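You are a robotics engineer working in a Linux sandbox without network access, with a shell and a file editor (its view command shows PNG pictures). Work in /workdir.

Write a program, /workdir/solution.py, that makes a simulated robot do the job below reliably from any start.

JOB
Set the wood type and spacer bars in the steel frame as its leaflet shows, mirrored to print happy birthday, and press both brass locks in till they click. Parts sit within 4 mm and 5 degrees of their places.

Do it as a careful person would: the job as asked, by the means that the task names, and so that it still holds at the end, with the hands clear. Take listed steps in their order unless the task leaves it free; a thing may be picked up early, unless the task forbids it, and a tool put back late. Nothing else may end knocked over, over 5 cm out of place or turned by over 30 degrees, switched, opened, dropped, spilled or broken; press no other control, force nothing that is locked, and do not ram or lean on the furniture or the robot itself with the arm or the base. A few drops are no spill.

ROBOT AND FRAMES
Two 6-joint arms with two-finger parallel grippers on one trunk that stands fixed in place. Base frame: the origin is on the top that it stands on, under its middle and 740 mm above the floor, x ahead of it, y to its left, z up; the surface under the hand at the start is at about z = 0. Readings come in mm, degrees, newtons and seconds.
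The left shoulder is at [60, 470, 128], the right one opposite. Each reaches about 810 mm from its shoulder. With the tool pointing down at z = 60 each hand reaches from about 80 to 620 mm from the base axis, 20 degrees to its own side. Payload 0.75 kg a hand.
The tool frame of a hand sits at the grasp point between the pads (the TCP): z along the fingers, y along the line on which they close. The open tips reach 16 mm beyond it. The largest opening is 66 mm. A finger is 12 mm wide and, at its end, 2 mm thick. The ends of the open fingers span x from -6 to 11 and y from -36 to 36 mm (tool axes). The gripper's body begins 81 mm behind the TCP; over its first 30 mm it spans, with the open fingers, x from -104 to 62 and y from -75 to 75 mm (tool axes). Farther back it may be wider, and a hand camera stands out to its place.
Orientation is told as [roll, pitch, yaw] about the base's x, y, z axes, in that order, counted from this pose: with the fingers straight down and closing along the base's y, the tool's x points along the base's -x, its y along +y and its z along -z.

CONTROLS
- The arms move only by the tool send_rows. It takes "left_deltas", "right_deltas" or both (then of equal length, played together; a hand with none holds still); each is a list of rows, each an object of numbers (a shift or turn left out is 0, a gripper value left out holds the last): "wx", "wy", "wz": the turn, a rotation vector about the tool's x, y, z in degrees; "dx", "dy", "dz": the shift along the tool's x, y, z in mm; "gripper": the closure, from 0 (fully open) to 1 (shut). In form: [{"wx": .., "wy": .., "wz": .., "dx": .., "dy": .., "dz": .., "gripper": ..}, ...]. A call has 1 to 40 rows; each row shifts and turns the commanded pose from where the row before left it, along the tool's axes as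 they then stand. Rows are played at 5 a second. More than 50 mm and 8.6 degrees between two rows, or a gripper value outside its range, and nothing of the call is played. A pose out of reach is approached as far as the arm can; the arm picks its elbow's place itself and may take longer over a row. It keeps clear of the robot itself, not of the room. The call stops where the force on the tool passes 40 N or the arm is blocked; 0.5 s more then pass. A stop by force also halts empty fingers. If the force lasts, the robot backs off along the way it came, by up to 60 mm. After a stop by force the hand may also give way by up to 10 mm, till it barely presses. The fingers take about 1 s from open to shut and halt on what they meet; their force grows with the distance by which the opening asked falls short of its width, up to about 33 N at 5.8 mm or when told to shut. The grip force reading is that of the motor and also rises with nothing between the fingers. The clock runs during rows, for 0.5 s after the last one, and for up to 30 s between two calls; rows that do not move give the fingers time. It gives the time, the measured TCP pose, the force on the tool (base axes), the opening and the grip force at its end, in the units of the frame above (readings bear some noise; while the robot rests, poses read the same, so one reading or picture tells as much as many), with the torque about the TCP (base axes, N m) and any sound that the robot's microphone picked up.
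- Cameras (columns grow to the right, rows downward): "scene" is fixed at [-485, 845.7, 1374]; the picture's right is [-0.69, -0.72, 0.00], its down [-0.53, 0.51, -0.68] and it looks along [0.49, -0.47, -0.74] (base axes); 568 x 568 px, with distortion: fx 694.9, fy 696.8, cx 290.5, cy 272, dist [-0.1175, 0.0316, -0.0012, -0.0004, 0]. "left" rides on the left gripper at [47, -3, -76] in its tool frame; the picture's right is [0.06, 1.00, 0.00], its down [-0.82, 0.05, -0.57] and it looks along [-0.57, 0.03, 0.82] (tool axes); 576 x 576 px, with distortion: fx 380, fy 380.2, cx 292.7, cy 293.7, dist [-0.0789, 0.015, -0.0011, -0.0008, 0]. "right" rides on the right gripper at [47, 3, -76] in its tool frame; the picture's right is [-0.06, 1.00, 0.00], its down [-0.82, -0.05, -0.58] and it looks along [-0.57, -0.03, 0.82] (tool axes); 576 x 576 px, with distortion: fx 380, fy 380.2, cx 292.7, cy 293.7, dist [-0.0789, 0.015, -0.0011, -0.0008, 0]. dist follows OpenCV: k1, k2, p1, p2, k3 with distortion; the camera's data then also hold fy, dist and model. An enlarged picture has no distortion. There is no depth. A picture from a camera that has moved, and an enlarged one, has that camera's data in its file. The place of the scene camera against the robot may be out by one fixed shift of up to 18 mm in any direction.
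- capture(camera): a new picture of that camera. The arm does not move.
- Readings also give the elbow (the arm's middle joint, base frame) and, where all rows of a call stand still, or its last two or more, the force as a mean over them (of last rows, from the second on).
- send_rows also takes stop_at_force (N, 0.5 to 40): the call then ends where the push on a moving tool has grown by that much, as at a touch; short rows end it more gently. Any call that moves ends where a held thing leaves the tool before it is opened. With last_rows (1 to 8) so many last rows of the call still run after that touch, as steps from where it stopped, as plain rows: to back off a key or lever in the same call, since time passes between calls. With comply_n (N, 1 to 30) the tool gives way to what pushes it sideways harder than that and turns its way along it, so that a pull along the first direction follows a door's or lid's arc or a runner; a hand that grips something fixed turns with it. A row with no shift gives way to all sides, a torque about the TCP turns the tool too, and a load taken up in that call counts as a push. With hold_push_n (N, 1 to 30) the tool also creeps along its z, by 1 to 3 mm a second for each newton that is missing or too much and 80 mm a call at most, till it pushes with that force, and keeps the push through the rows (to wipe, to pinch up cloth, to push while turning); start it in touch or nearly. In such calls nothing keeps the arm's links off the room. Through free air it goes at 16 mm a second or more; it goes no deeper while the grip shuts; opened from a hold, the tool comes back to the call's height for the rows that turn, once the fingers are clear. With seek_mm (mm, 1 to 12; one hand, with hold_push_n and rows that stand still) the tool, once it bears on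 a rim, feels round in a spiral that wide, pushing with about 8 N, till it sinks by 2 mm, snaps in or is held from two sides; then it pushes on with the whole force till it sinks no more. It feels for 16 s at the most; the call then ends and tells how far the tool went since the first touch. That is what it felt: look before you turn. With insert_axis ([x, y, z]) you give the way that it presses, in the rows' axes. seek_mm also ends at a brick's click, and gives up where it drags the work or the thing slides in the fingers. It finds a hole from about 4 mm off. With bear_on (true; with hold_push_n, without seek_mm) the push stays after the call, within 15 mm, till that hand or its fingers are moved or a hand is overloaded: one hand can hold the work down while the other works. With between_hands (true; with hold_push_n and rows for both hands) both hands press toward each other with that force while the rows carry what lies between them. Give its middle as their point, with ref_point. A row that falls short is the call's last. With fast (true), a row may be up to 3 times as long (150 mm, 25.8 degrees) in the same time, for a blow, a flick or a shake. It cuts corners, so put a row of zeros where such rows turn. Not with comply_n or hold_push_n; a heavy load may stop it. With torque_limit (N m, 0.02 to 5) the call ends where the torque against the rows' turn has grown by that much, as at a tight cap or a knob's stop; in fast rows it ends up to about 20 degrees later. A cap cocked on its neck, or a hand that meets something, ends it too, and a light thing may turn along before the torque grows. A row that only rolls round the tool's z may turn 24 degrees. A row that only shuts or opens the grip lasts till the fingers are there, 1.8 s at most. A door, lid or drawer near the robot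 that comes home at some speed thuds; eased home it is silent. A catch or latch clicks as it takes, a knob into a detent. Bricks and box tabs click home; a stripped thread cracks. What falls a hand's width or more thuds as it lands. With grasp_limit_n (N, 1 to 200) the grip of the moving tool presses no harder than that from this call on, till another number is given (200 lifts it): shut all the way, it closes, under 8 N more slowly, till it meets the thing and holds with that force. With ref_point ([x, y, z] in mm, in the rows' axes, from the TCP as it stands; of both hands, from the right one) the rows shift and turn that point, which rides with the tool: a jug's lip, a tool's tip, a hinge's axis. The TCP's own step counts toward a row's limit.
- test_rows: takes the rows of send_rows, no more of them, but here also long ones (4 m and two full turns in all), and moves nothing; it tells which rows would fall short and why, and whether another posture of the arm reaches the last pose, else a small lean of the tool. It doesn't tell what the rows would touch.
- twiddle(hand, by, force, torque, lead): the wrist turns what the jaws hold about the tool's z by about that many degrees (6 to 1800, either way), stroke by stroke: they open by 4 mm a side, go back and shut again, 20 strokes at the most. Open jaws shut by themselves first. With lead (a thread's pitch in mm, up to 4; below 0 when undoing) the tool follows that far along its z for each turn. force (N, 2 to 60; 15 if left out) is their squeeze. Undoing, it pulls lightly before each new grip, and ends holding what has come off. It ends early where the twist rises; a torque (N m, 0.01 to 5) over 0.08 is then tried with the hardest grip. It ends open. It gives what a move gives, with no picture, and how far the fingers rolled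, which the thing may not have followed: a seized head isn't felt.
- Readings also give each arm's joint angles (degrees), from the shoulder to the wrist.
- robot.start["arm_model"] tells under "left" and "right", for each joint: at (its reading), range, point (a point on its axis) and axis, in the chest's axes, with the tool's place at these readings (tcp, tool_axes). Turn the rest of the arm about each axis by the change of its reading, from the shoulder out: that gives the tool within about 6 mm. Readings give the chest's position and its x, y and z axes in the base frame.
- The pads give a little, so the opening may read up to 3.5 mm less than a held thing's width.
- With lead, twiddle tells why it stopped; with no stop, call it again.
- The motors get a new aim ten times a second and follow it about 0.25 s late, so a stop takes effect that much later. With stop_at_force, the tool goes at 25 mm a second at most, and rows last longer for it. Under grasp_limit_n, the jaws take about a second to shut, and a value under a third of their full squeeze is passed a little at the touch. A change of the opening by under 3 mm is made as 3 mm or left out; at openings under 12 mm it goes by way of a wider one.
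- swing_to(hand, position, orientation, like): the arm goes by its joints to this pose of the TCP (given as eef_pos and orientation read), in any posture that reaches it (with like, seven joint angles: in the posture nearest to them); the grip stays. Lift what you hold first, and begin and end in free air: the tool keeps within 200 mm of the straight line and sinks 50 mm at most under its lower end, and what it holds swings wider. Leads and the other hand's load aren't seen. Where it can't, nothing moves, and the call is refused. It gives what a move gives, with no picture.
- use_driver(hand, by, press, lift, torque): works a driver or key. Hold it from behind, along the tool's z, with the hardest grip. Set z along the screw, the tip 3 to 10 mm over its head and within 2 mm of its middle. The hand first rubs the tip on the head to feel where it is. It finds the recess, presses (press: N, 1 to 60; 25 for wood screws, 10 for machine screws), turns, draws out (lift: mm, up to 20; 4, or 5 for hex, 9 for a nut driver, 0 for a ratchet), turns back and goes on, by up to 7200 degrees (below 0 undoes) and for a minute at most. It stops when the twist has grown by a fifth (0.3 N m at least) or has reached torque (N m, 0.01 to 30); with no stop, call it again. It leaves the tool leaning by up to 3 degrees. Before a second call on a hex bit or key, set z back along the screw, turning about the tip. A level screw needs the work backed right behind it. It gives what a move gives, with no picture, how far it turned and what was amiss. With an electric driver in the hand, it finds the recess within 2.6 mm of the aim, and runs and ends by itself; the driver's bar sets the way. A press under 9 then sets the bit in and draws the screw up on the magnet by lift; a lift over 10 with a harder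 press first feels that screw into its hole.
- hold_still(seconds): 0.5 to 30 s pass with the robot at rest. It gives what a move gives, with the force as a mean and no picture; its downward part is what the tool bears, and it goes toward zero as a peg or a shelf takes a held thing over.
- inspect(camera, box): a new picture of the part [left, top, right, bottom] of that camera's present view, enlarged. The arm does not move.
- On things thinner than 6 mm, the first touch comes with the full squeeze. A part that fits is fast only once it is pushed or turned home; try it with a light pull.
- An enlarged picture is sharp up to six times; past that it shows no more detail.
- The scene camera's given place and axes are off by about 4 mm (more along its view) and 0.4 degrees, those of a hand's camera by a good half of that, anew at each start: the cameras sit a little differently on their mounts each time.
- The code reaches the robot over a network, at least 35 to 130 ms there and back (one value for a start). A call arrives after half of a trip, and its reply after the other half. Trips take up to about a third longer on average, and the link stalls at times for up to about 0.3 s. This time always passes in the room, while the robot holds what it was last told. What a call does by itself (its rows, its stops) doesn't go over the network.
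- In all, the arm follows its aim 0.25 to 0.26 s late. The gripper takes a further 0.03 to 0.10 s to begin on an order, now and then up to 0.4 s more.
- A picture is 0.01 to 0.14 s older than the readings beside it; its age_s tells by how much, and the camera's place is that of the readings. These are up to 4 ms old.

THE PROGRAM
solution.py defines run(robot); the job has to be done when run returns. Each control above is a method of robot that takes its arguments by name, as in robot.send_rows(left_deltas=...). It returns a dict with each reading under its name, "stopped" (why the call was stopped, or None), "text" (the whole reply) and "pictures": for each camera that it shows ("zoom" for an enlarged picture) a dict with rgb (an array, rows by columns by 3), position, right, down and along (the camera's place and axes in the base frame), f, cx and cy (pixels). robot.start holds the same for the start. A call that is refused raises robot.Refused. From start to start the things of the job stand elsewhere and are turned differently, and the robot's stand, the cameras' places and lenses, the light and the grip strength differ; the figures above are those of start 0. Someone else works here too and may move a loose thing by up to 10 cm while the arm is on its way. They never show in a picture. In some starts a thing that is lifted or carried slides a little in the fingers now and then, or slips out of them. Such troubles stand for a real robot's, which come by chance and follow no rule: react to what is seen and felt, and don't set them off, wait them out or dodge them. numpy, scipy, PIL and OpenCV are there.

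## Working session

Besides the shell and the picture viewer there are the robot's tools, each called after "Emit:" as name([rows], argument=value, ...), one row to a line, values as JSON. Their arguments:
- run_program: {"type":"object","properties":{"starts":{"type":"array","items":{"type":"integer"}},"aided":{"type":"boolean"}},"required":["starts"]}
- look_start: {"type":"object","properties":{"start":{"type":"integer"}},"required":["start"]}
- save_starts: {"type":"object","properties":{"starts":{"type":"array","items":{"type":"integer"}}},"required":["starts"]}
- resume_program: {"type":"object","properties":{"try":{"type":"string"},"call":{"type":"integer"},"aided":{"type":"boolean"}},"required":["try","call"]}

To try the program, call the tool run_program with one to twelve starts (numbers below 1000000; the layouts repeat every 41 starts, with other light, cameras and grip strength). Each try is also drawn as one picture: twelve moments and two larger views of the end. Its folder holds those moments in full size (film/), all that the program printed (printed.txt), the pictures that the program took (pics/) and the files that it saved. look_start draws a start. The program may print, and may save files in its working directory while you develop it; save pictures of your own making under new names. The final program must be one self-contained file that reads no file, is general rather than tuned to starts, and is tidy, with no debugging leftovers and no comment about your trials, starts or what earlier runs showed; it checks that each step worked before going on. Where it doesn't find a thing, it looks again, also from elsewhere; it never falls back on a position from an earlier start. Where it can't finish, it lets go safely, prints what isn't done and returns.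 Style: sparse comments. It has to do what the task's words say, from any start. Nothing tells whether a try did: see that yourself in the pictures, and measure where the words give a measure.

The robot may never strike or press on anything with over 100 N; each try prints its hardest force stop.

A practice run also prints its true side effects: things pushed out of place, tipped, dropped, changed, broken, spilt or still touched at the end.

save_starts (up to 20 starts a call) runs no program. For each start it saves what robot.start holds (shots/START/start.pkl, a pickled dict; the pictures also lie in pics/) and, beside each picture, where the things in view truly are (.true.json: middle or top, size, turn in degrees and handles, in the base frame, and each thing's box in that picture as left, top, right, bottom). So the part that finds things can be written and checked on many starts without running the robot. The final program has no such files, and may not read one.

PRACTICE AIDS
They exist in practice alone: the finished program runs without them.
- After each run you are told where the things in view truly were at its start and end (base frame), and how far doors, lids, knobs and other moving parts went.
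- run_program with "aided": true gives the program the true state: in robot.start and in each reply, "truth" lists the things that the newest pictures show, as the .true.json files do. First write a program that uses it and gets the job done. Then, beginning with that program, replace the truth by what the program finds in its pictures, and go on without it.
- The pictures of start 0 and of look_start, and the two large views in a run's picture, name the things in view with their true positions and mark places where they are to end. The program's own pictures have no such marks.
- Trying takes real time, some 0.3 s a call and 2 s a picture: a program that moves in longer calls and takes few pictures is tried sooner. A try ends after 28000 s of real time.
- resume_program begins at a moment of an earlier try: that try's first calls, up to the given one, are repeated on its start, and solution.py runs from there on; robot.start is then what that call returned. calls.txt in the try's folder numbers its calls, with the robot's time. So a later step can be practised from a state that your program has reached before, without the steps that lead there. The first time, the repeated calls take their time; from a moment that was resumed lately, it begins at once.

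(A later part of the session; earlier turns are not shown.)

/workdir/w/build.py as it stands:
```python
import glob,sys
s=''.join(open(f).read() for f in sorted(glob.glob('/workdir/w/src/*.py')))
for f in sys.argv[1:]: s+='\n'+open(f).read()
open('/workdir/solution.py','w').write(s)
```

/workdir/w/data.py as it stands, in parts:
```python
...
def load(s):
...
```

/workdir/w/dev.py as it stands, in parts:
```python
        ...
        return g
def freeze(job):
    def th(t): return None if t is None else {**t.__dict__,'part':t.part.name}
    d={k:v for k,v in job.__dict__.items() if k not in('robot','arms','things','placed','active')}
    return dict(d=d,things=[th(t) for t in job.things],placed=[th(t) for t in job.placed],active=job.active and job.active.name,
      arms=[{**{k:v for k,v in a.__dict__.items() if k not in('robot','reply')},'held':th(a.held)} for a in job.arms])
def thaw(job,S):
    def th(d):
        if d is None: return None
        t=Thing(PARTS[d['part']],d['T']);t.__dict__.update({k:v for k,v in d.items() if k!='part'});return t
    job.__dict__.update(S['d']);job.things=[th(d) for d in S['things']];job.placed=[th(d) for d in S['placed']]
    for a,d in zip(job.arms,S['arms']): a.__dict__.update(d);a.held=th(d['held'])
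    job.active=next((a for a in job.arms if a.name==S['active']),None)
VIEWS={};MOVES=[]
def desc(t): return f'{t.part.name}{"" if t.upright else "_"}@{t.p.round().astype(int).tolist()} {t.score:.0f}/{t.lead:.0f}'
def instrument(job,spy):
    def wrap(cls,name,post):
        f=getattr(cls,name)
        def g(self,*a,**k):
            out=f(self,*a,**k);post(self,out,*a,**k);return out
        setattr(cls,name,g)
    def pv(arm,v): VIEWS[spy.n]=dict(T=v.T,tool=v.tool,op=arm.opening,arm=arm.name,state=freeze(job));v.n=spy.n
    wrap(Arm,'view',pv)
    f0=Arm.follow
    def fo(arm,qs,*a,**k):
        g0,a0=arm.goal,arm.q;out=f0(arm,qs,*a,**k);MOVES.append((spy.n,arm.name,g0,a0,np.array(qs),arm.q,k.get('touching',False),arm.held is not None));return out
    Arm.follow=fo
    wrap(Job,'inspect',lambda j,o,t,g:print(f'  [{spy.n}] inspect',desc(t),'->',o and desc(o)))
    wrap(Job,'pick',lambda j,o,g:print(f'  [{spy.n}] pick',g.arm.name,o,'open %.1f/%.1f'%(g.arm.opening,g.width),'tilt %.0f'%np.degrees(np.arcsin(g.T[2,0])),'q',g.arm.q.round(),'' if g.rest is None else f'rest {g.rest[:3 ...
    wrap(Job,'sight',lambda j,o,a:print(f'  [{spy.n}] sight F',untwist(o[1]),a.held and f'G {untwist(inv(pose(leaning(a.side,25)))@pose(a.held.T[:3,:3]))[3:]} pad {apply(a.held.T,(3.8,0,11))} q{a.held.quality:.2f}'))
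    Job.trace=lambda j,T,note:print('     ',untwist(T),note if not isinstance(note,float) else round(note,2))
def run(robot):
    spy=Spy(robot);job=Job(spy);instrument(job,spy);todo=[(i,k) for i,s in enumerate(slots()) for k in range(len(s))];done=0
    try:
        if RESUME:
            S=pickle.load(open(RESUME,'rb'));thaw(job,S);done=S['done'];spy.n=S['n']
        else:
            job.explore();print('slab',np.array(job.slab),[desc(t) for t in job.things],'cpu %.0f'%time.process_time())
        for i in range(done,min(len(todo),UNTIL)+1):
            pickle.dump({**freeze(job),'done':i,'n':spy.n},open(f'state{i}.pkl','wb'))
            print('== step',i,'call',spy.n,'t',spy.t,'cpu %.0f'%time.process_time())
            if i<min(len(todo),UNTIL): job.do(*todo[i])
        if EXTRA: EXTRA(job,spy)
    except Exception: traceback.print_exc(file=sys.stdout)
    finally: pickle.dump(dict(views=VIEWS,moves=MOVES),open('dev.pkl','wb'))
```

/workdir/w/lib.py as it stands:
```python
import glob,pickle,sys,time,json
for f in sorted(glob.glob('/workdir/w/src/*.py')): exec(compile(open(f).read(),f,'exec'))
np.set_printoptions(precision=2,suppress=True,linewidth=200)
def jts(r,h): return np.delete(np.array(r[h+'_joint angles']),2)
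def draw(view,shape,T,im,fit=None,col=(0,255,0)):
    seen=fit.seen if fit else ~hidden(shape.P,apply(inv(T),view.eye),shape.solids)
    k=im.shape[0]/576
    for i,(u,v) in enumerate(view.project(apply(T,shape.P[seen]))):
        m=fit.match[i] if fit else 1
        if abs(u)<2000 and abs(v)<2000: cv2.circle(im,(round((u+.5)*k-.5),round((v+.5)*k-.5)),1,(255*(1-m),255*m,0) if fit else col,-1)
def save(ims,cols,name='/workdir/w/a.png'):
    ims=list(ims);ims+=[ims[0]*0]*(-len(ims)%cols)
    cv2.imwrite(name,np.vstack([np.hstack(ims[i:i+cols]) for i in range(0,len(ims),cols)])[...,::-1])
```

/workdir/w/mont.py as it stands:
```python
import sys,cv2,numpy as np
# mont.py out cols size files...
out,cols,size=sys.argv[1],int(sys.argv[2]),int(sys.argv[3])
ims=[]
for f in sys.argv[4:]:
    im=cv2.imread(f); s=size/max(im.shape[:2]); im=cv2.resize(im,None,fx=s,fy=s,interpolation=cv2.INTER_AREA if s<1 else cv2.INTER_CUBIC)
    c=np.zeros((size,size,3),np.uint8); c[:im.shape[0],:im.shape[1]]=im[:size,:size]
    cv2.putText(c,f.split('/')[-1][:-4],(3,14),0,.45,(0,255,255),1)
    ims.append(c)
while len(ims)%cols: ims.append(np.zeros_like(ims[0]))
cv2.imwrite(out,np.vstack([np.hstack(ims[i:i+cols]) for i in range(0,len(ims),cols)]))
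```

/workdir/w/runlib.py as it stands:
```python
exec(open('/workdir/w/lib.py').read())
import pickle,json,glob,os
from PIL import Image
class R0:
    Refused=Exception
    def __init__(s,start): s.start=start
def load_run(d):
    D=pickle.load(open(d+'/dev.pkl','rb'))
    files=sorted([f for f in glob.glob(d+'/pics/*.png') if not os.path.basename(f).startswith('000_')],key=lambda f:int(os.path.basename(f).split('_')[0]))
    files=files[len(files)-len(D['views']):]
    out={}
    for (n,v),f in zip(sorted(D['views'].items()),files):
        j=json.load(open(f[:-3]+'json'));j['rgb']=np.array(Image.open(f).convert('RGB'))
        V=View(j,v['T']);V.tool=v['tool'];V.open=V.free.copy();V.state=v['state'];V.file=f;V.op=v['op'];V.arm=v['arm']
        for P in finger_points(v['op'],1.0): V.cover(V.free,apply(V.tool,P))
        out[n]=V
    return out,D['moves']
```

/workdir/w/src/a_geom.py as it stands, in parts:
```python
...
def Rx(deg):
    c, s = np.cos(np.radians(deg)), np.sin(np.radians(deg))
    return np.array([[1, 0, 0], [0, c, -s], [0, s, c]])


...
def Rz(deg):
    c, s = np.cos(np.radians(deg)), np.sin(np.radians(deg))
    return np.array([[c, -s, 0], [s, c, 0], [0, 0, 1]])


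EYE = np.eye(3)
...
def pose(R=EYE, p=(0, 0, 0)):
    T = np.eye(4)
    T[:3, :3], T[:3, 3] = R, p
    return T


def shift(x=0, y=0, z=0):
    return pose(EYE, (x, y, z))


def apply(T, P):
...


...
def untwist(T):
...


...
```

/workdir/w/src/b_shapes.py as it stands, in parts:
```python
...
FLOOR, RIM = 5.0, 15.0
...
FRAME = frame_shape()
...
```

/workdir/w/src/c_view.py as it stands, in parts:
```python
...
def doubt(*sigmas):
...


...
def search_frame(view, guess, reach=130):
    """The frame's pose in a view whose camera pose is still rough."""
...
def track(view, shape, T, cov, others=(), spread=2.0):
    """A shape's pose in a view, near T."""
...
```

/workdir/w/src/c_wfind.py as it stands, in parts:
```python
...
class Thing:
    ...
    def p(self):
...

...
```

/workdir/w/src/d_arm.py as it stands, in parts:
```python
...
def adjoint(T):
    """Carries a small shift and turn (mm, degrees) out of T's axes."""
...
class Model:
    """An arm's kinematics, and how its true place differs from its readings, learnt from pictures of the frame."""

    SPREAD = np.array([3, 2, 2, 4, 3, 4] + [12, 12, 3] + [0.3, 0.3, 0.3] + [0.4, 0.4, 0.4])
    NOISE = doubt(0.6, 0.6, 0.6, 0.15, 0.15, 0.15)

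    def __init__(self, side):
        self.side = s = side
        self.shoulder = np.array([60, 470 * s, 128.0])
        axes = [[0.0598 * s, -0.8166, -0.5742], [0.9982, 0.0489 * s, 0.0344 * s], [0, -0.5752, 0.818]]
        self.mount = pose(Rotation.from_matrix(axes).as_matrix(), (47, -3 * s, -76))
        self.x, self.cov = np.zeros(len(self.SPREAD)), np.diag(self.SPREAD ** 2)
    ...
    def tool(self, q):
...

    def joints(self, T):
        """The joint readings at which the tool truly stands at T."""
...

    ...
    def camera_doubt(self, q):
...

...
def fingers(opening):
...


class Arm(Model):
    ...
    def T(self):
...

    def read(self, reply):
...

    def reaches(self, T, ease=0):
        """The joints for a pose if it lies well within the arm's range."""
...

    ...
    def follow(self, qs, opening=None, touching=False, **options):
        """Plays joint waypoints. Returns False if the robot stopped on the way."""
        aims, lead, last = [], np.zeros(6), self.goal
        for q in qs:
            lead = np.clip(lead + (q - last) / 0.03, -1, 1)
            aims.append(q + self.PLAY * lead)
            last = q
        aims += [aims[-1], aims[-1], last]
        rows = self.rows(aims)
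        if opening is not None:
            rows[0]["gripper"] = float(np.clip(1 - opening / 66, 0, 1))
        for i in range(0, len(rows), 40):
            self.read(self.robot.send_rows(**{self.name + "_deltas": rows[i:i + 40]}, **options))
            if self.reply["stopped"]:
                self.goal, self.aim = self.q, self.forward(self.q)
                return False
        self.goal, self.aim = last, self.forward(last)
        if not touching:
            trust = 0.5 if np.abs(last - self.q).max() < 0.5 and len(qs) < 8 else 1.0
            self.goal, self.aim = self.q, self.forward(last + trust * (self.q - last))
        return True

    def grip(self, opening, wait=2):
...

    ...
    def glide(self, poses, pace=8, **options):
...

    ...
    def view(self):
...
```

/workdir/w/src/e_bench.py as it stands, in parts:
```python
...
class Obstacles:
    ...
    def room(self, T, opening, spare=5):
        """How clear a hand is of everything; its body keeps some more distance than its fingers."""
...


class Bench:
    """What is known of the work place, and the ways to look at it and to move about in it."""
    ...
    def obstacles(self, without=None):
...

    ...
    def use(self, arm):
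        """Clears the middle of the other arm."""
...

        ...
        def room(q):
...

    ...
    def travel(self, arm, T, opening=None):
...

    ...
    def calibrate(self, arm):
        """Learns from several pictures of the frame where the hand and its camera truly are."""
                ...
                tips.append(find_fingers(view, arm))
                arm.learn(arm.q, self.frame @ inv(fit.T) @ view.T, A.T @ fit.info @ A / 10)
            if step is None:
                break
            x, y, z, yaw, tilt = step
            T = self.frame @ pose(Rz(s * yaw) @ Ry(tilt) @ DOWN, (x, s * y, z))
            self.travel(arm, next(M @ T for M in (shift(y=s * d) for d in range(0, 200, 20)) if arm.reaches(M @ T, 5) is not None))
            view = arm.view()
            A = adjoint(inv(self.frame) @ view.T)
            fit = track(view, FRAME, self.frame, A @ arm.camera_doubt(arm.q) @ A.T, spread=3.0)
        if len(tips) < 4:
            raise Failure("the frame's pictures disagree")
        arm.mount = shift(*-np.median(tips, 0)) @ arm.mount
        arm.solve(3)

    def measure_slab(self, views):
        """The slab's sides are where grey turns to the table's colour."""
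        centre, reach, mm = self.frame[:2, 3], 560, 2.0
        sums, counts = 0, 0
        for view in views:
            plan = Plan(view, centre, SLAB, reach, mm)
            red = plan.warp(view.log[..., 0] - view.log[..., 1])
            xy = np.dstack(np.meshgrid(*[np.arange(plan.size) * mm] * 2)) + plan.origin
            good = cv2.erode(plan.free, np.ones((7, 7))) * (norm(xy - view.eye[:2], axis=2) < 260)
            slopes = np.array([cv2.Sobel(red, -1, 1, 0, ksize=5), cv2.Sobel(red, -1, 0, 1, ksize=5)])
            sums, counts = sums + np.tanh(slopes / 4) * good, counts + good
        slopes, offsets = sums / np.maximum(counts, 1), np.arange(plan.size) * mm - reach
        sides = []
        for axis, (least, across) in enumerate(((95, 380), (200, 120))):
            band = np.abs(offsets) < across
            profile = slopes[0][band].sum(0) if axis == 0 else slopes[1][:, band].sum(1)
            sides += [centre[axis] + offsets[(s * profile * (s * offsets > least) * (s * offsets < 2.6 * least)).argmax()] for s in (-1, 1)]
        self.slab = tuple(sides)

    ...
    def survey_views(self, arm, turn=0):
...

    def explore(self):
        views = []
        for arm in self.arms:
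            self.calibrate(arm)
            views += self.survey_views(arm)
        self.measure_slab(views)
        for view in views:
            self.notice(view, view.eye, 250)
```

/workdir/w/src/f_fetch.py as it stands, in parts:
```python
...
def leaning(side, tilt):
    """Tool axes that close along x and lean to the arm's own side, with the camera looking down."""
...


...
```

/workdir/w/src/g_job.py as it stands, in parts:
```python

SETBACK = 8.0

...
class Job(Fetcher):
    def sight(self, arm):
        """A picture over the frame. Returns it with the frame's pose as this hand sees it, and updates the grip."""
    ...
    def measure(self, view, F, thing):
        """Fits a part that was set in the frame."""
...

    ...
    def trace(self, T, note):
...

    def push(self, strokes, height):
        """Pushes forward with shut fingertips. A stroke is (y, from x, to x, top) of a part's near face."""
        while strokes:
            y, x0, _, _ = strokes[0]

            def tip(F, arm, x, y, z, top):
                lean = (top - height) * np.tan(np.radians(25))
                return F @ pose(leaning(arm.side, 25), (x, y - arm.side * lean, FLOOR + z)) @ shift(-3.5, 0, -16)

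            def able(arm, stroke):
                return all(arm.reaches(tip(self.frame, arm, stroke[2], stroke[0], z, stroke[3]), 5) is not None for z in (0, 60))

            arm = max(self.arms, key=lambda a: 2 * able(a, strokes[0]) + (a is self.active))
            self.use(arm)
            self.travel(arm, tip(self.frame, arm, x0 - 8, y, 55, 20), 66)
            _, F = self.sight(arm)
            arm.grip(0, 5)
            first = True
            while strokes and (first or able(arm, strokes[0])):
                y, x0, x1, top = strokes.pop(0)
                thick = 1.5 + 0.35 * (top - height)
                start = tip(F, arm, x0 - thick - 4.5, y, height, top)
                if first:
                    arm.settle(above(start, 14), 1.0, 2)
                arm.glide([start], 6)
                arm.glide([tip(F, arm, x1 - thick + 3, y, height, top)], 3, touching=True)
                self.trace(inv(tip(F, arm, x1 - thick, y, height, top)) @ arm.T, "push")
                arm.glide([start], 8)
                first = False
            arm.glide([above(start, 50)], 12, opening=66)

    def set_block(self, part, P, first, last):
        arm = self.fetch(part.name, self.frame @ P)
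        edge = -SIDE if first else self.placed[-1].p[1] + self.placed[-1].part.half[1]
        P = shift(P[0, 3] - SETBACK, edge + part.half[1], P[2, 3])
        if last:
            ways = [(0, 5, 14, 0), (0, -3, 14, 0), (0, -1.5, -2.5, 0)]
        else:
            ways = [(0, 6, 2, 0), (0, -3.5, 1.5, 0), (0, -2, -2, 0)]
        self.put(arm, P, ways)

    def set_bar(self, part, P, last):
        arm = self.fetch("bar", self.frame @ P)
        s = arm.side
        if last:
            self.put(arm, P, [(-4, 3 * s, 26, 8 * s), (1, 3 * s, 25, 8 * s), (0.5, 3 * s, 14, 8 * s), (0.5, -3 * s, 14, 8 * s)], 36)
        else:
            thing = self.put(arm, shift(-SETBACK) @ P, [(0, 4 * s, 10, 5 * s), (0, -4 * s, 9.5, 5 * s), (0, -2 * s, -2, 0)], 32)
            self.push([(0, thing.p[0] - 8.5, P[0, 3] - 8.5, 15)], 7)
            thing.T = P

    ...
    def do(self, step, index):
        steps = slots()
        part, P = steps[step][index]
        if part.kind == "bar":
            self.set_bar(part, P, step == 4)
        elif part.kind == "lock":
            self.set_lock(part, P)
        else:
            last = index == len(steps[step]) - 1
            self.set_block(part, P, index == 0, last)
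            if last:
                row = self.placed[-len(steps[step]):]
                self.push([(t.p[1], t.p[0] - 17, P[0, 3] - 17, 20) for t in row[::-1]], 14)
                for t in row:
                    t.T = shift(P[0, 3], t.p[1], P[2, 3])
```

```bash
cd /workdir/w; python3 - <<'E'
import re
def sub(f,a,b):
    s=open(f).read(); assert s.count(a)==1,(f,a,s.count(a)); open(f,'w').write(s.replace(a,b))
sub('src/d_arm.py',"SPREAD = np.array([3, 2, 2, 4, 3, 4] + [12, 12, 3] + [0.3, 0.3, 0.3] + [0.4, 0.4, 0.4])","SPREAD = np.array([15, 2, 2, 4, 3, 4] + [100, 100, 3] + [0.3, 0.3, 0.3] + [0.4, 0.4, 0.4])")
sub('src/d_arm.py','''        if not touching:
            trust''','''        if not touching and norm(self.T[:3, 3] - self.tool(last)[:3, 3]) < 4 + 0.4 * len(qs):
            trust''')
sub('src/e_bench.py','''            A = adjoint(inv(self.frame) @ view.T)
            fit = track(view, FRAME, self.frame, A @ arm.camera_doubt(arm.q) @ A.T, spread=3.0)
''','''            fit = max(search_frame(view, self.frame[:2, 3], 40), track(view, FRAME, self.frame, doubt(9, 9, 9, 3, 3, 3), spread=3.0),
                      key=lambda f: f.match.sum())
''')
sub('src/e_bench.py','''    def measure_slab(self''','''    def align(self):
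        """Turns and shifts all that was learnt so that the two shoulders stand where they truly do."""
        left, right = feet = [arm.shoulder + arm.x[6:9] * (1, 1, 0) for arm in self.arms]
        yaw = np.degrees(np.arctan2(*(left - right)[:2]))
        M = shift(*(self.arms[0].shoulder + self.arms[1].shoulder) / 2) @ pose(Rz(yaw)) @ shift(*-(left + right) / 2)
        self.frame = M @ self.frame
        for arm, foot in zip(self.arms, feet):
            arm.x[0] -= arm.side * yaw
            arm.x[6:8] = (apply(M, foot) - arm.shoulder)[:2]

    def measure_slab(self''')
sub('src/e_bench.py','''        views = []
        for arm in self.arms:
            self.calibrate(arm)
            views += self.survey_views(arm)
''','''        for arm in self.arms:
            self.calibrate(arm)
        self.align()
        views = [view for arm in self.arms[::-1] for view in self.survey_views(arm)]
''')
s=open('src/g_job.py').read()
a=s.index('    def push(self'); b=s.index('    def set_block')
s=s[:a]+'''    def push(self, strokes, height):
        """Pushes forward with the tips of the shut fingers. A stroke is (y, from x, to x) of a part's near face."""

        def tip(F, arm, tilt, x, y, z=0):
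            R = leaning(arm.side, tilt) @ Rx(25 * arm.side)
            return F @ pose(R, (x, y, FLOOR + height + z)) @ shift(-3.5, 1.5 * arm.side, -16)

        def able(arm, tilt, stroke):
            return all(arm.reaches(tip(self.frame, arm, tilt, stroke[2] + 8, stroke[0], z), 5) is not None for z in (0, 60))

        while strokes:
            y, x0, _ = strokes[0]
            arm, tilt = max(itertools.product(self.arms, (12, 20)), key=lambda c: (able(*c, strokes[0]), c[0] is self.active))
            self.use(arm)
            self.travel(arm, tip(self.frame, arm, tilt, x0 - 25, y, 50), 66)
            _, F = self.sight(arm)
            arm.glide([tip(F, arm, tilt, x0 - 10, y, 25)], opening=0)
            arm.grip(0, 2)
            first = True
            while strokes and (first or able(arm, tilt, strokes[0])):
                y, x0, x1 = strokes.pop(0)
                start = tip(F, arm, tilt, x0 - 5, y)
                arm.glide([start], 5)
                for beyond in (2, 4.5, 7):
                    arm.glide([tip(F, arm, tilt, x1 + beyond, y)], 3, touching=True)
                    short = (tip(F, arm, tilt, x1, y) - arm.T)[:3, 3] @ F[:3, 0]
                    self.trace(pose(EYE, (arm.T - tip(F, arm, tilt, x1, y))[:3, 3]), f"push {beyond} {arm.reply[arm.name + '_wrist_force']}")
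                    if short < -1:
                        break
                arm.glide([start], 8, touching=True)
                first = False
            arm.glide([shift(-15, 0, 50) @ start], 12, opening=66)
        return self.sight(arm)

'''+s[b:]
s=s.replace("self.push([(0, thing.p[0] - 8.5, P[0, 3] - 8.5, 15)], 7)\n            thing.T = P","view, F = self.push([(0, thing.p[0] - 8.5, P[0, 3] - 8.5)], 6)\n            thing.T = P\n            thing.T, thing.quality = self.measure(view, F, thing)\n            self.trace(inv(P) @ thing.T, thing.quality)")
s=s.replace("self.push([(t.p[1], t.p[0] - 17, P[0, 3] - 17, 20) for t in row[::-1]], 14)","self.push([(t.p[1], t.p[0] - 17, P[0, 3] - 17) for t in row[::-1]], 13)")
s=s.replace("SETBACK = 8.0","SETBACK = 10.0")
open('src/g_job.py','w').write(s)
sub('dev.py',"print('slab',np.array(job.slab)","print('frame',untwist(job.frame),[a.x for a in job.arms]);print('slab',np.array(job.slab)")
E
python3 - <<'E'
exec(open('/workdir/w/lib.py').read())
for s in (1,-1):
    R=leaning(s,12)@Rx(25*s); print(R)
E
```

```text
[[-0.   -0.91  0.42]
 [-0.98 -0.09 -0.19]
 [ 0.21 -0.41 -0.89]]
[[-0.    0.91  0.42]
 [ 0.98 -0.09  0.19]
 [ 0.21  0.41 -0.89]]
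```

```bash
cd /workdir/w; echo "RESUME=None;UNTIL=9;EXTRA=None" > cfg.py; python3 build.py dev.py cfg.py
```

```text
(no output)
```

Emit:
run_program(starts=[0])

```text
start 0: the program ran to its end; ended at 582 s after 247 calls; force stops 0; side effects: none; picture: runs/013_start0/film.png
truly, at the start (base frame, mm): steel type frame middle [325.0, 0.0, 17.0], turned -90.0 degrees; flower block middle [470.0, -24.0, 21.0], turned 157.0 degrees; letter h block middle [214.0, -128.0, 21.0], turned -82.0 degrees; letter a block middle [279.0, 426.0, 12.0], turned -93.0 degrees; letter p block middle [479.0, -337.0, 21.0], turned 104.0 degrees; letter p block middle [295.0, -131.0, 21.0], turned 142.0 degrees; letter y block middle [196.0, -232.0, 21.0], turned 42.0 degrees; flower block middle [482.0, 107.0, 21.0], turned -151.0 degrees; letter b block middle [247.0, -213.0, 21.0], turned -87.0 degrees; letter i block middle [330.0, 380.0, 21.0], turned -34.0 degrees; letter r block middle [439.0, -222.0, 21.0], turned 151.0 degrees; letter t block middle [155.0, 201.0, 12.0], turned -92.0 degrees; letter h block middle [493.0, 41.0, 21.0], turned 61.0 degrees; letter d block middle [136.0, 304.0, 12.0], turned -80.0 degrees; letter a block middle [124.0, -134.0, 12.0], turned 67.0 degrees; letter y block middle [378.0, 390.0, 21.0], turned 46.0 degrees
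truly, at the end (base frame, mm): steel type frame middle [325.0, 0.0, 17.0], turned -90.0 degrees; flower block middle [349.0, -68.0, 25.0], turned -90.0 degrees; letter h block middle [344.0, -43.0, 25.0], turned 90.0 degrees; letter a block middle [279.0, 426.0, 12.0], turned -93.0 degrees; letter p block middle [347.0, 22.0, 25.0], turned -90.0 degrees; letter p block middle [348.0, 2.0, 25.0], turned -90.0 degrees; letter y block middle [196.0, -232.0, 21.0], turned 42.0 degrees; flower block middle [351.0, 66.0, 25.0], turned 90.0 degrees; letter b block middle [247.0, -213.0, 21.0], turned -87.0 degrees; letter i block middle [330.0, 380.0, 21.0], turned -34.0 degrees; letter r block middle [439.0, -222.0, 21.0], turned 151.0 degrees; letter t block middle [155.0, 201.0, 12.0], turned -92.0 degrees; letter h block middle [493.0, 41.0, 21.0], turned 60.0 degrees; letter d block middle [136.0, 304.0, 12.0], turned -80.0 degrees; letter a block middle [349.0, -20.0, 25.0], turned -90.0 degrees; letter y block middle [352.0, 42.0, 25.0], turned -90.0 degrees
8.  95. -24.  75. -68.] 
  [166] sight F [323.5  -2.1   9.1  -0.1  -0.2  -0.3] G [ 0.1 -3.5  0.7] pad [ 0.7 -1.   5.6] q0.76
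      [-0.3 -1.4  2.2  0.4 -0.2  0.1] (0, -3.5, 1.5, 0)
      [ 0.6 -0.8  0.2  0.2 -0.3  0.2] (0, -2, -2, 0)
  [176] sight F [324.4  -2.1   9.3   0.1   0.1  -0.3] None
      [-0.2 -2.2  0.  -0.2  0.3  0.1] 0.86
== step 5 call 176 t 428.7 cpu 76
  [179] inspect P@[478, -339, 20] 158/22 -> P@[479, -338, 20] 113/45
  [186] pick right True open 32.9/34.0 tilt 25 q [ 29.  23.  87. -24.  77. -70.] 
  [188] sight F [323.5  -2.3   9.1  -0.2  -0.1  -0.3] G [ 0.1 -3.3  0.5] pad [ 0.8 -0.4  5.9] q0.76
      [-2.4  0.8  1.1  0.6 -0.1  0.6] (0, -3.5, 1.5, 0)
      [-1.5  1.  -0.2  0.4 -0.3  0.4] (0, -2, -2, 0)
  [198] sight F [324.1  -2.    9.2   0.    0.1  -0.2] None
      [-2.   1.3  0.2  0.4 -0.1 -0.7] 0.84
== step 6 call 198 t 475.9 cpu 80
  [202] inspect Y@[379, 386, 20] 173/65 -> Y@[380, 387, 21] 143/57
  [209] pick left True open 32.9/34.0 tilt 25 q [ 30.  -3. 125. -31.  57. -82.] 
  [212] sight F [323.8  -2.3   9.9   0.   -0.1  -0.2] G [ 0.2 -1.3 -0.3] pad [-0.  -1.   0.1] q0.79
      [ 3.3 -2.2  3.5 -0.2 -0.4  0.2] (0, -3.5, 1.5, 0)
      [ 3.5 -2.6  3.3 -0.6 -0.2  0.2] (0, -2, -2, 0)
  [223] sight F [324.4  -2.2   9.    0.    0.1  -0.2] None
      [ 2.8 -1.5  1.   1.4 -0.4  0.1] 0.75
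== step 7 call 223 t 528.0 cpu 84
  [227] inspect flower@[481, 103, 21] 195/78 -> flower@[482, 103, 22] 178/71
  [233] pick left True open 32.9/34.0 tilt 25 q [ 50.  41.  58. -27.  79. -91.] 
  [236] sight F [324.9  -1.3   8.4   0.1   0.1  -0.2] G [-0.1 -1.8 -0.2] pad [0.1 0.4 4.8] q0.69
      [ 1.9 -2.  13.5  0.  -0.1  0.2] (0, -3, 14, 0)
      [ 1.6 -1.7  1.7 -0.3 -0.2 -0. ] (0, -1.5, -2.5, 0)
  [246] sight F [324.8  -2.6   8.9   0.    0.1  -0.3] None
      [ 2.   0.5 -0.1 -0.4 -0.2  0. ] 0.72
Traceback (most recent call last):
  File "solution.py", line 1529, in run
    if i<min(len(todo),UNTIL): job.do(*todo[i])
                               ~~~~~~^^^^^^^^^^
  File "solution.py", line 1471, in do
    self.push([(t.p[1], t.p[0] - 17, P[0, 3] - 17) for t in row[::-1]], 13)
    ~~~~~~~~~^^^^^^^^^^^^^^^^^^^^^^^^^^^^^^^^^^^^^^^^^^^^^^^^^^^^^^^^^^^^^^
  File "solution.py", line 1412, in push
    self.travel(arm, tip(self.frame, arm, tilt, x0 - 25, y, 50), 66)
    ~~~~~~~~~~~^^^^^^^^^^^^^^^^^^^^^^^^^^^^^^^^^^^^^^^^^^^^^^^^^^^^^
  File "solution.py", line 954, in travel
    raise Failure("no clear way for the arm")
<run_path>.Failure: no clear way for the arm
```

```bash
cd /workdir; ls -d runs/* | tail -1
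```

```text
runs/013_start0
```

```bash
cd /workdir; head -52 runs/013_start0/printed.txt | cut -c1-900; P=runs/013_start0/pics; python3 w/mont.py w/a.png 3 520 $(ls $P/*.png | tail -6)
```

```text
frame [323.9  -1.9   9.    0.    0.   -0.2] [array([ 0.2, -0.5, -0.1,  1.6, -0.8, -5. ,  0. ,  1.5, -1.5,  0.1, -0.2, -0. , -0.1,  0.2,  0.4]), array([ 0.1,  0.4, -0.4, -0.7,  0.6,  2.6,  0. , -1.5, -1.4, -0.1,  0.2,  0. ,  0. ,  0. , -0. ])]
slab [ 191.9  531.9 -401.9  398.1] ['bar@[373, 244, 16] 649/260', 'bar@[455, -292, 18] 600/240', 'bar@[502, 290, 17] 535/214', 'lock_@[343, -351, 17] 253/2', 'lock_@[376, -125, 14] 225/14', 'flower@[469, -25, 19] 213/85', 'A@[123, -135, 10] 207/83', 'P@[295, -132, 19] 200/49', 'flower@[481, 103, 21] 195/78', 'R@[437, -225, 17] 184/74', 'flower_@[282, 422, 12] 180/29', 'H@[213, -129, 20] 178/71', 'D@[138, 304, 9] 174/49', 'Y@[379, 386, 20] 173/65', 'T@[155, 202, 10] 170/43', 'H@[492, 37, 20] 168/67', 'Y@[195, -232, 19] 167/62', 'P@[478, -339, 20] 158/22', 'B@[243, -215, 17] 152/61', 'I@[331, 379, 19] 138/55', 'T@[217, -156, 19] 49/1', 'lock@[143, 524, 11] 44/8'] cpu 59
== step 0 call 49 t 115.4 cpu 59
  [53] inspect bar@[373, 244, 16] 649/260 -> bar@[375, 245, 16] 408/163
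  [60] pick left True open 15.9/17.0 tilt 25 q [ 53.  17.  99. -25.  76. -56.] 
  [63] sight F [323.7  -1.6   8.1   0.1  -0.1  -0.3] G [-0.1  0.4 -0.3] pad [ 0.1 31.   3.2] q0.81
      [ 0.6 -1.3  8.7  5.3 -0.1 -0. ] (0, -4, 9.5, 5)
      [ 0.2 -1.2  1.2 -0.2 -0.4  0. ] (0, -2, -2, 0)
  [74] sight F [323.8  -1.7   8.6   0.1   0.   -0.3] None
      [ 0.3 -1.2  0.6  0.  -0.   0.5] 0.86
  [77] sight F [322.2  -1.4   8.4   0.    0.1  -0.3] None
      [-0.3  0.5 -0.4  0.   0.   0. ] push 2 [-0.4, -1.1, -0.2]
      [ 1.6  0.1 -0.7  0.   0.   0. ] push 4.5 [-0.2, -0.4, -0.7]
  [85] sight F [322.   -1.2   8.4   0.   -0.   -0.2] None
      [ 0.9 -1.8 -2.1 -0.1 -1.4 -0.1] 0.92
== step 1 call 85 t 219.9 cpu 63
  [89] inspect flower@[469, -25, 19] 213/85 -> flower@[469, -28, 22] 169/68
  [98] pick right True open 32.9/34.0 tilt 25 q [  56.   54.   30.  -24.   89. -105.] 
  [101] sight F [324.2  -1.8   9.3   0.   -0.1  -0.2] G [-0.2  0.6  0.2] pad [ 0.9 -0.4  1.8] q0.70
      [-0.7 -0.3  2.1  0.2 -0.2  0. ] (0, -3.5, 1.5, 0)
      [ 0.3  0.3 -0.1  0.3 -0.4  0.2] (0, -2, -2, 0)
  [111] sight F [324.3  -2.3   9.1  -0.1  -0.1  -0.4] None
      [ 1.6  0.9  0.1 -0.2  0.4  0.2] 0.82
== step 2 call 111 t 287.1 cpu 65
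  [114] inspect H@[213, -129, 20] 178/71 -> H@[213, -129, 21] 158/63
  [121] pick right True open 32.9/34.0 tilt 25 q [ 72.  23.  87. -10.  92. -28.] 
  [123] sight F [324.1  -2.    9.1  -0.   -0.2  -0.2] G [0.5 0.9 0.2] pad [ 0.5 -0.9  1.7] q0.78
      [-2.4  1.2  3.7  0.7 -0.2  0.2] (0, -3.5, 1.5, 0)
      [-2.5  1.8  2.7  0.6 -0.2  0.4] (0, -2, -2, 0)
  [131] sight F [324.2  -2.3   8.8  -0.1  -0.2  -0.3] None
      [-2.8  2.1  1.2 -0.7  0.   0.6] 0.79
== step 3 call 131 t 331.7 cpu 69
  [133] inspect A@[123, -135, 10] 207/83 -> A@[124, -135, 9] 193/77
  [139] pick right True open 32.9/34.0 tilt 25 q [76. 20. 94.  5. 90.  6.] 
  [141] sight F [324.1  -2.1   8.8  -0.1  -0.1  -0.5] G [0.3 1.2 0.2] pad [0.7 0.9 3.8] q0.69
      [ 0.8 -1.   0.5  0.3 -0.  -0.2] (0, -3.5, 1.5, 0)
      [ 1.  -0.6 -0.   0.4 -0.2 -0.1] (0, -2, -2, 0)
  [152] sight F [324.5  -2.    9.1   0.1   0.1  -0.3] None
      [ 0.5 -0.2 -0.5 -0.3  0.  -0.1] 0.77
== step 4 call 152 t 379.0 cpu 74
  [156] inspect P@[295, -132, 19] 200/49 -> P@[294, -132, 20] 164/57
  [163] pick right True open 32.9/34.0 tilt 25 q [ 68.  18.  95. -24.  75. -68.] 
  [166] sight F [323.5  -2.1   9.1  -0.1  -0.2  -0.3] G [ 0.1 -3.5  0.7] pad [ 0.7 -1.   5.6] q0.76
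      [-0.3 -1.4  2.2  0.4 -0.2  0.1] (0, -3.5, 1.5, 0)
      [ 0.6 -0.8  0.2  0.2 -0.3  0.2] (0, -2, -2, 0)
  [176] sight F [324.4  -2.1   9.3   0.1   0.1  -0.3] None
      [-0.2 -2.2  0.  -0.2  0.3  0.1] 0.86
== step 5 call 176 t 428.7 cpu 76
  [179] inspect P@[478, -339, 20] 158/22 -> P@[479, -338, 20] 113/45
  [186] pick right True open 32.9/34.0 tilt 25 q [ 29.  23.  87. -24.  77. -70.] 
  [188] sight F [323.5  -2.3   9.1  -0.2  -0.1  -0.3] G [ 0.1 -3.3  0.5] pad [ 0.8 -0.4  5.9] q0.76
      [-2.4  0.8  1.1  0.6 -0.1  0.6] (0, -3.5, 1.5, 0)
```

View /workdir/w/a.png

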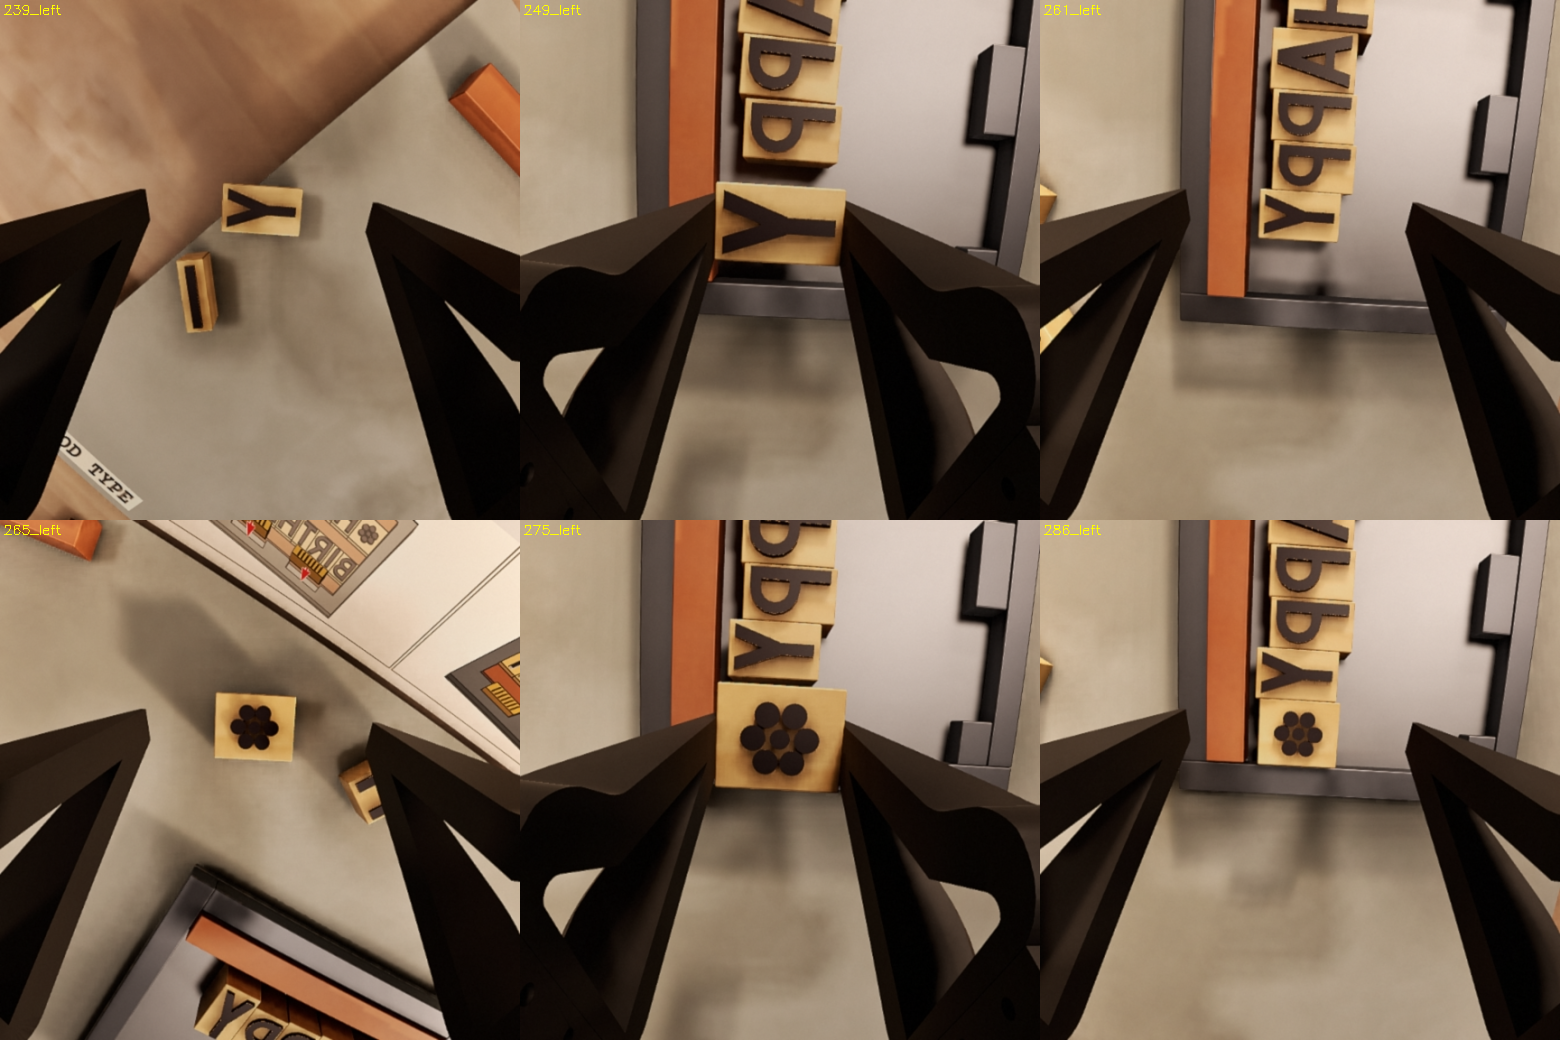

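```bash
cd /workdir/w
rm NOTES_tmp
cat >> runlib.py <<'E'
_d=open('/workdir/w/dev.py').read()
exec(_d[_d.index('def freeze'):_d.index('VIEWS=')]);exec(_d[_d.index('def desc'):_d.index('def instrument')])
def offline(S):
    if isinstance(S,str): S=pickle.load(open(S,'rb'))
    job=Job(R0({f'{n}_{k}':v for n,s in(('left',1),('right',-1)) for k,v in dict(orientation=[0,0,0],eef_pos=[300,200*s,200],opening=66).items()}));thaw(job,S);return job
E
cat > x1.py <<'E'
exec(open('/workdir/w/runlib.py').read())
V,M=load_run('/workdir/runs/013_start0')
job=offline(V[246].state)
ob=job.obstacles()
def tip(F, arm, tilt, x, y, z=0,height=13):
    R = leaning(arm.side, tilt) @ Rx(25 * arm.side)
    return F @ pose(R, (x, y, FLOOR + height + z)) @ shift(-3.5, 1.5 * arm.side, -16)
for arm in job.arms:
  for tilt in (12,20):
    for y in (68,0,-68):
      for x,z in ((-15,50),(15,0),(-60,50),(-35,0)):
        T=tip(job.frame,arm,tilt,x,y,z);print(arm.name,tilt,y,x,z,arm.joints(T).round() if arm.joints(T) is not None else None,round(ob.room(T,66 if z else 0),1))
E
python3 x1.py
```

```text
left 12 68 -15 50 [ 66.  14. 104. -28.  45. 180.] 37.7
left 12 68 15 0 [ 62.  21. 104. -30.  37. 180.] -7.7
left 12 68 -60 50 [  72.   11.  108.  -30.   47. -172.] 39.0
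left 12 68 -35 0 [  69.   18.  109.  -34.   38. -170.] 8.8
left 12 0 -15 50 [ 70.  25.  87. -27.  52. 180.] 37.7
left 12 0 15 0 [ 66.  31.  87. -28.  45. 180.] -7.8
left 12 0 -60 50 [  75.   22.   91.  -29.   53. -173.] 39.0
left 12 0 -35 0 [  72.   28.   93.  -31.   45. -172.] 10.7
left 12 -68 -15 50 [ 72.  38.  65. -25.  61. 178.] 37.7
left 12 -68 15 0 [ 69.  43.  66. -25.  55. 178.] -7.7
left 12 -68 -60 50 [ 77.  35.  70. -27.  62. 184.] 39.0
left 12 -68 -35 0 [ 74.  40.  72. -28.  55. 185.] 9.2
left 20 68 -15 50 [ 65.  11. 110. -28.  35. 183.] 37.7
left 20 68 15 0 [ 61.  18. 110. -32.  26. 184.] -7.7
left 20 68 -60 50 [  71.    8.  114.  -33.   36. -167.] 38.9
left 20 68 -35 0 [  67.   15.  116.  -38.   28. -163.] 8.5
left 20 0 -15 50 [ 68.  21.  95. -27.  41. 184.] 37.7
left 20 0 15 0 [ 65.  28.  95. -29.  34. 184.] -8.1
left 20 0 -60 50 [  74.   19.   98.  -31.   42. -168.] 38.9
left 20 0 -35 0 [  71.   25.  100.  -34.   34. -166.] 10.1
left 20 -68 -15 50 [ 71.  33.  75. -25.  49. 183.] 37.7
left 20 -68 15 0 [ 68.  38.  75. -26.  43. 182.] -7.7
left 20 -68 -60 50 [  76.   30.   79.  -28.   49. -170.] 38.9
left 20 -68 -35 0 [  74.   35.   81.  -30.   43. -169.] 9.5
right 12 68 -15 50 [ 72.  36.  67. -23.  60. 171.] 37.7
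right 12 68 15 0 [ 69.  41.  67. -23.  53. 171.] -7.7
right 12 68 -60 50 [ 77.  34.  71. -24.  60. 177.] 39.0
right 12 68 -35 0 [  74.   38.   73.  -26.   53. -182.] 9.2
right 12 0 -15 50 [ 70.  23.  88. -24.  51. 173.] 37.7
right 12 0 15 0 [ 66.  29.  89. -26.  44. 173.] -7.6
right 12 0 -60 50 [  75.   21.   92.  -27.   52. -180.] 39.0
right 12 0 -35 0 [  72.   26.   94.  -29.   44. -179.] 10.7
right 12 -68 -15 50 [ 66.  13. 105. -26.  44. 173.] 37.7
right 12 -68 15 0 [ 62.  20. 105. -28.  36. 173.] -7.6
right 12 -68 -60 50 [  73.   10.  109.  -28.   46. -180.] 39.0
right 12 -68 -35 0 [  69.   16.  110.  -32.   37. -177.] 8.8
right 20 68 -15 50 [ 71.  31.  76. -23.  48. 176.] 37.7
right 20 68 15 0 [ 68.  37.  77. -24.  41. 175.] -7.7
right 20 68 -60 50 [  76.   29.   80.  -26.   48. -177.] 38.9
right 20 68 -35 0 [  74.   34.   82.  -28.   41. -176.] 9.5
right 20 0 -15 50 [ 68.  20.  96. -25.  40. 177.] 37.7
right 20 0 15 0 [ 65.  26.  96. -27.  32. 177.] -7.8
right 20 0 -60 50 [  74.   17.   99.  -29.   41. -175.] 38.9
right 20 0 -35 0 [  71.   23.  101.  -32.   33. -173.] 10.1
right 20 -68 -15 50 [ 65.   9. 111. -26.  33. 176.] 37.7
right 20 -68 15 0 [ 61.  17. 111. -30.  25. 177.] -7.6
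right 20 -68 -60 50 [  71.    7.  115.  -31.   35. -174.] 38.9
right 20 -68 -35 0 [  67.   14.  117.  -37.   26. -170.] 8.5
```

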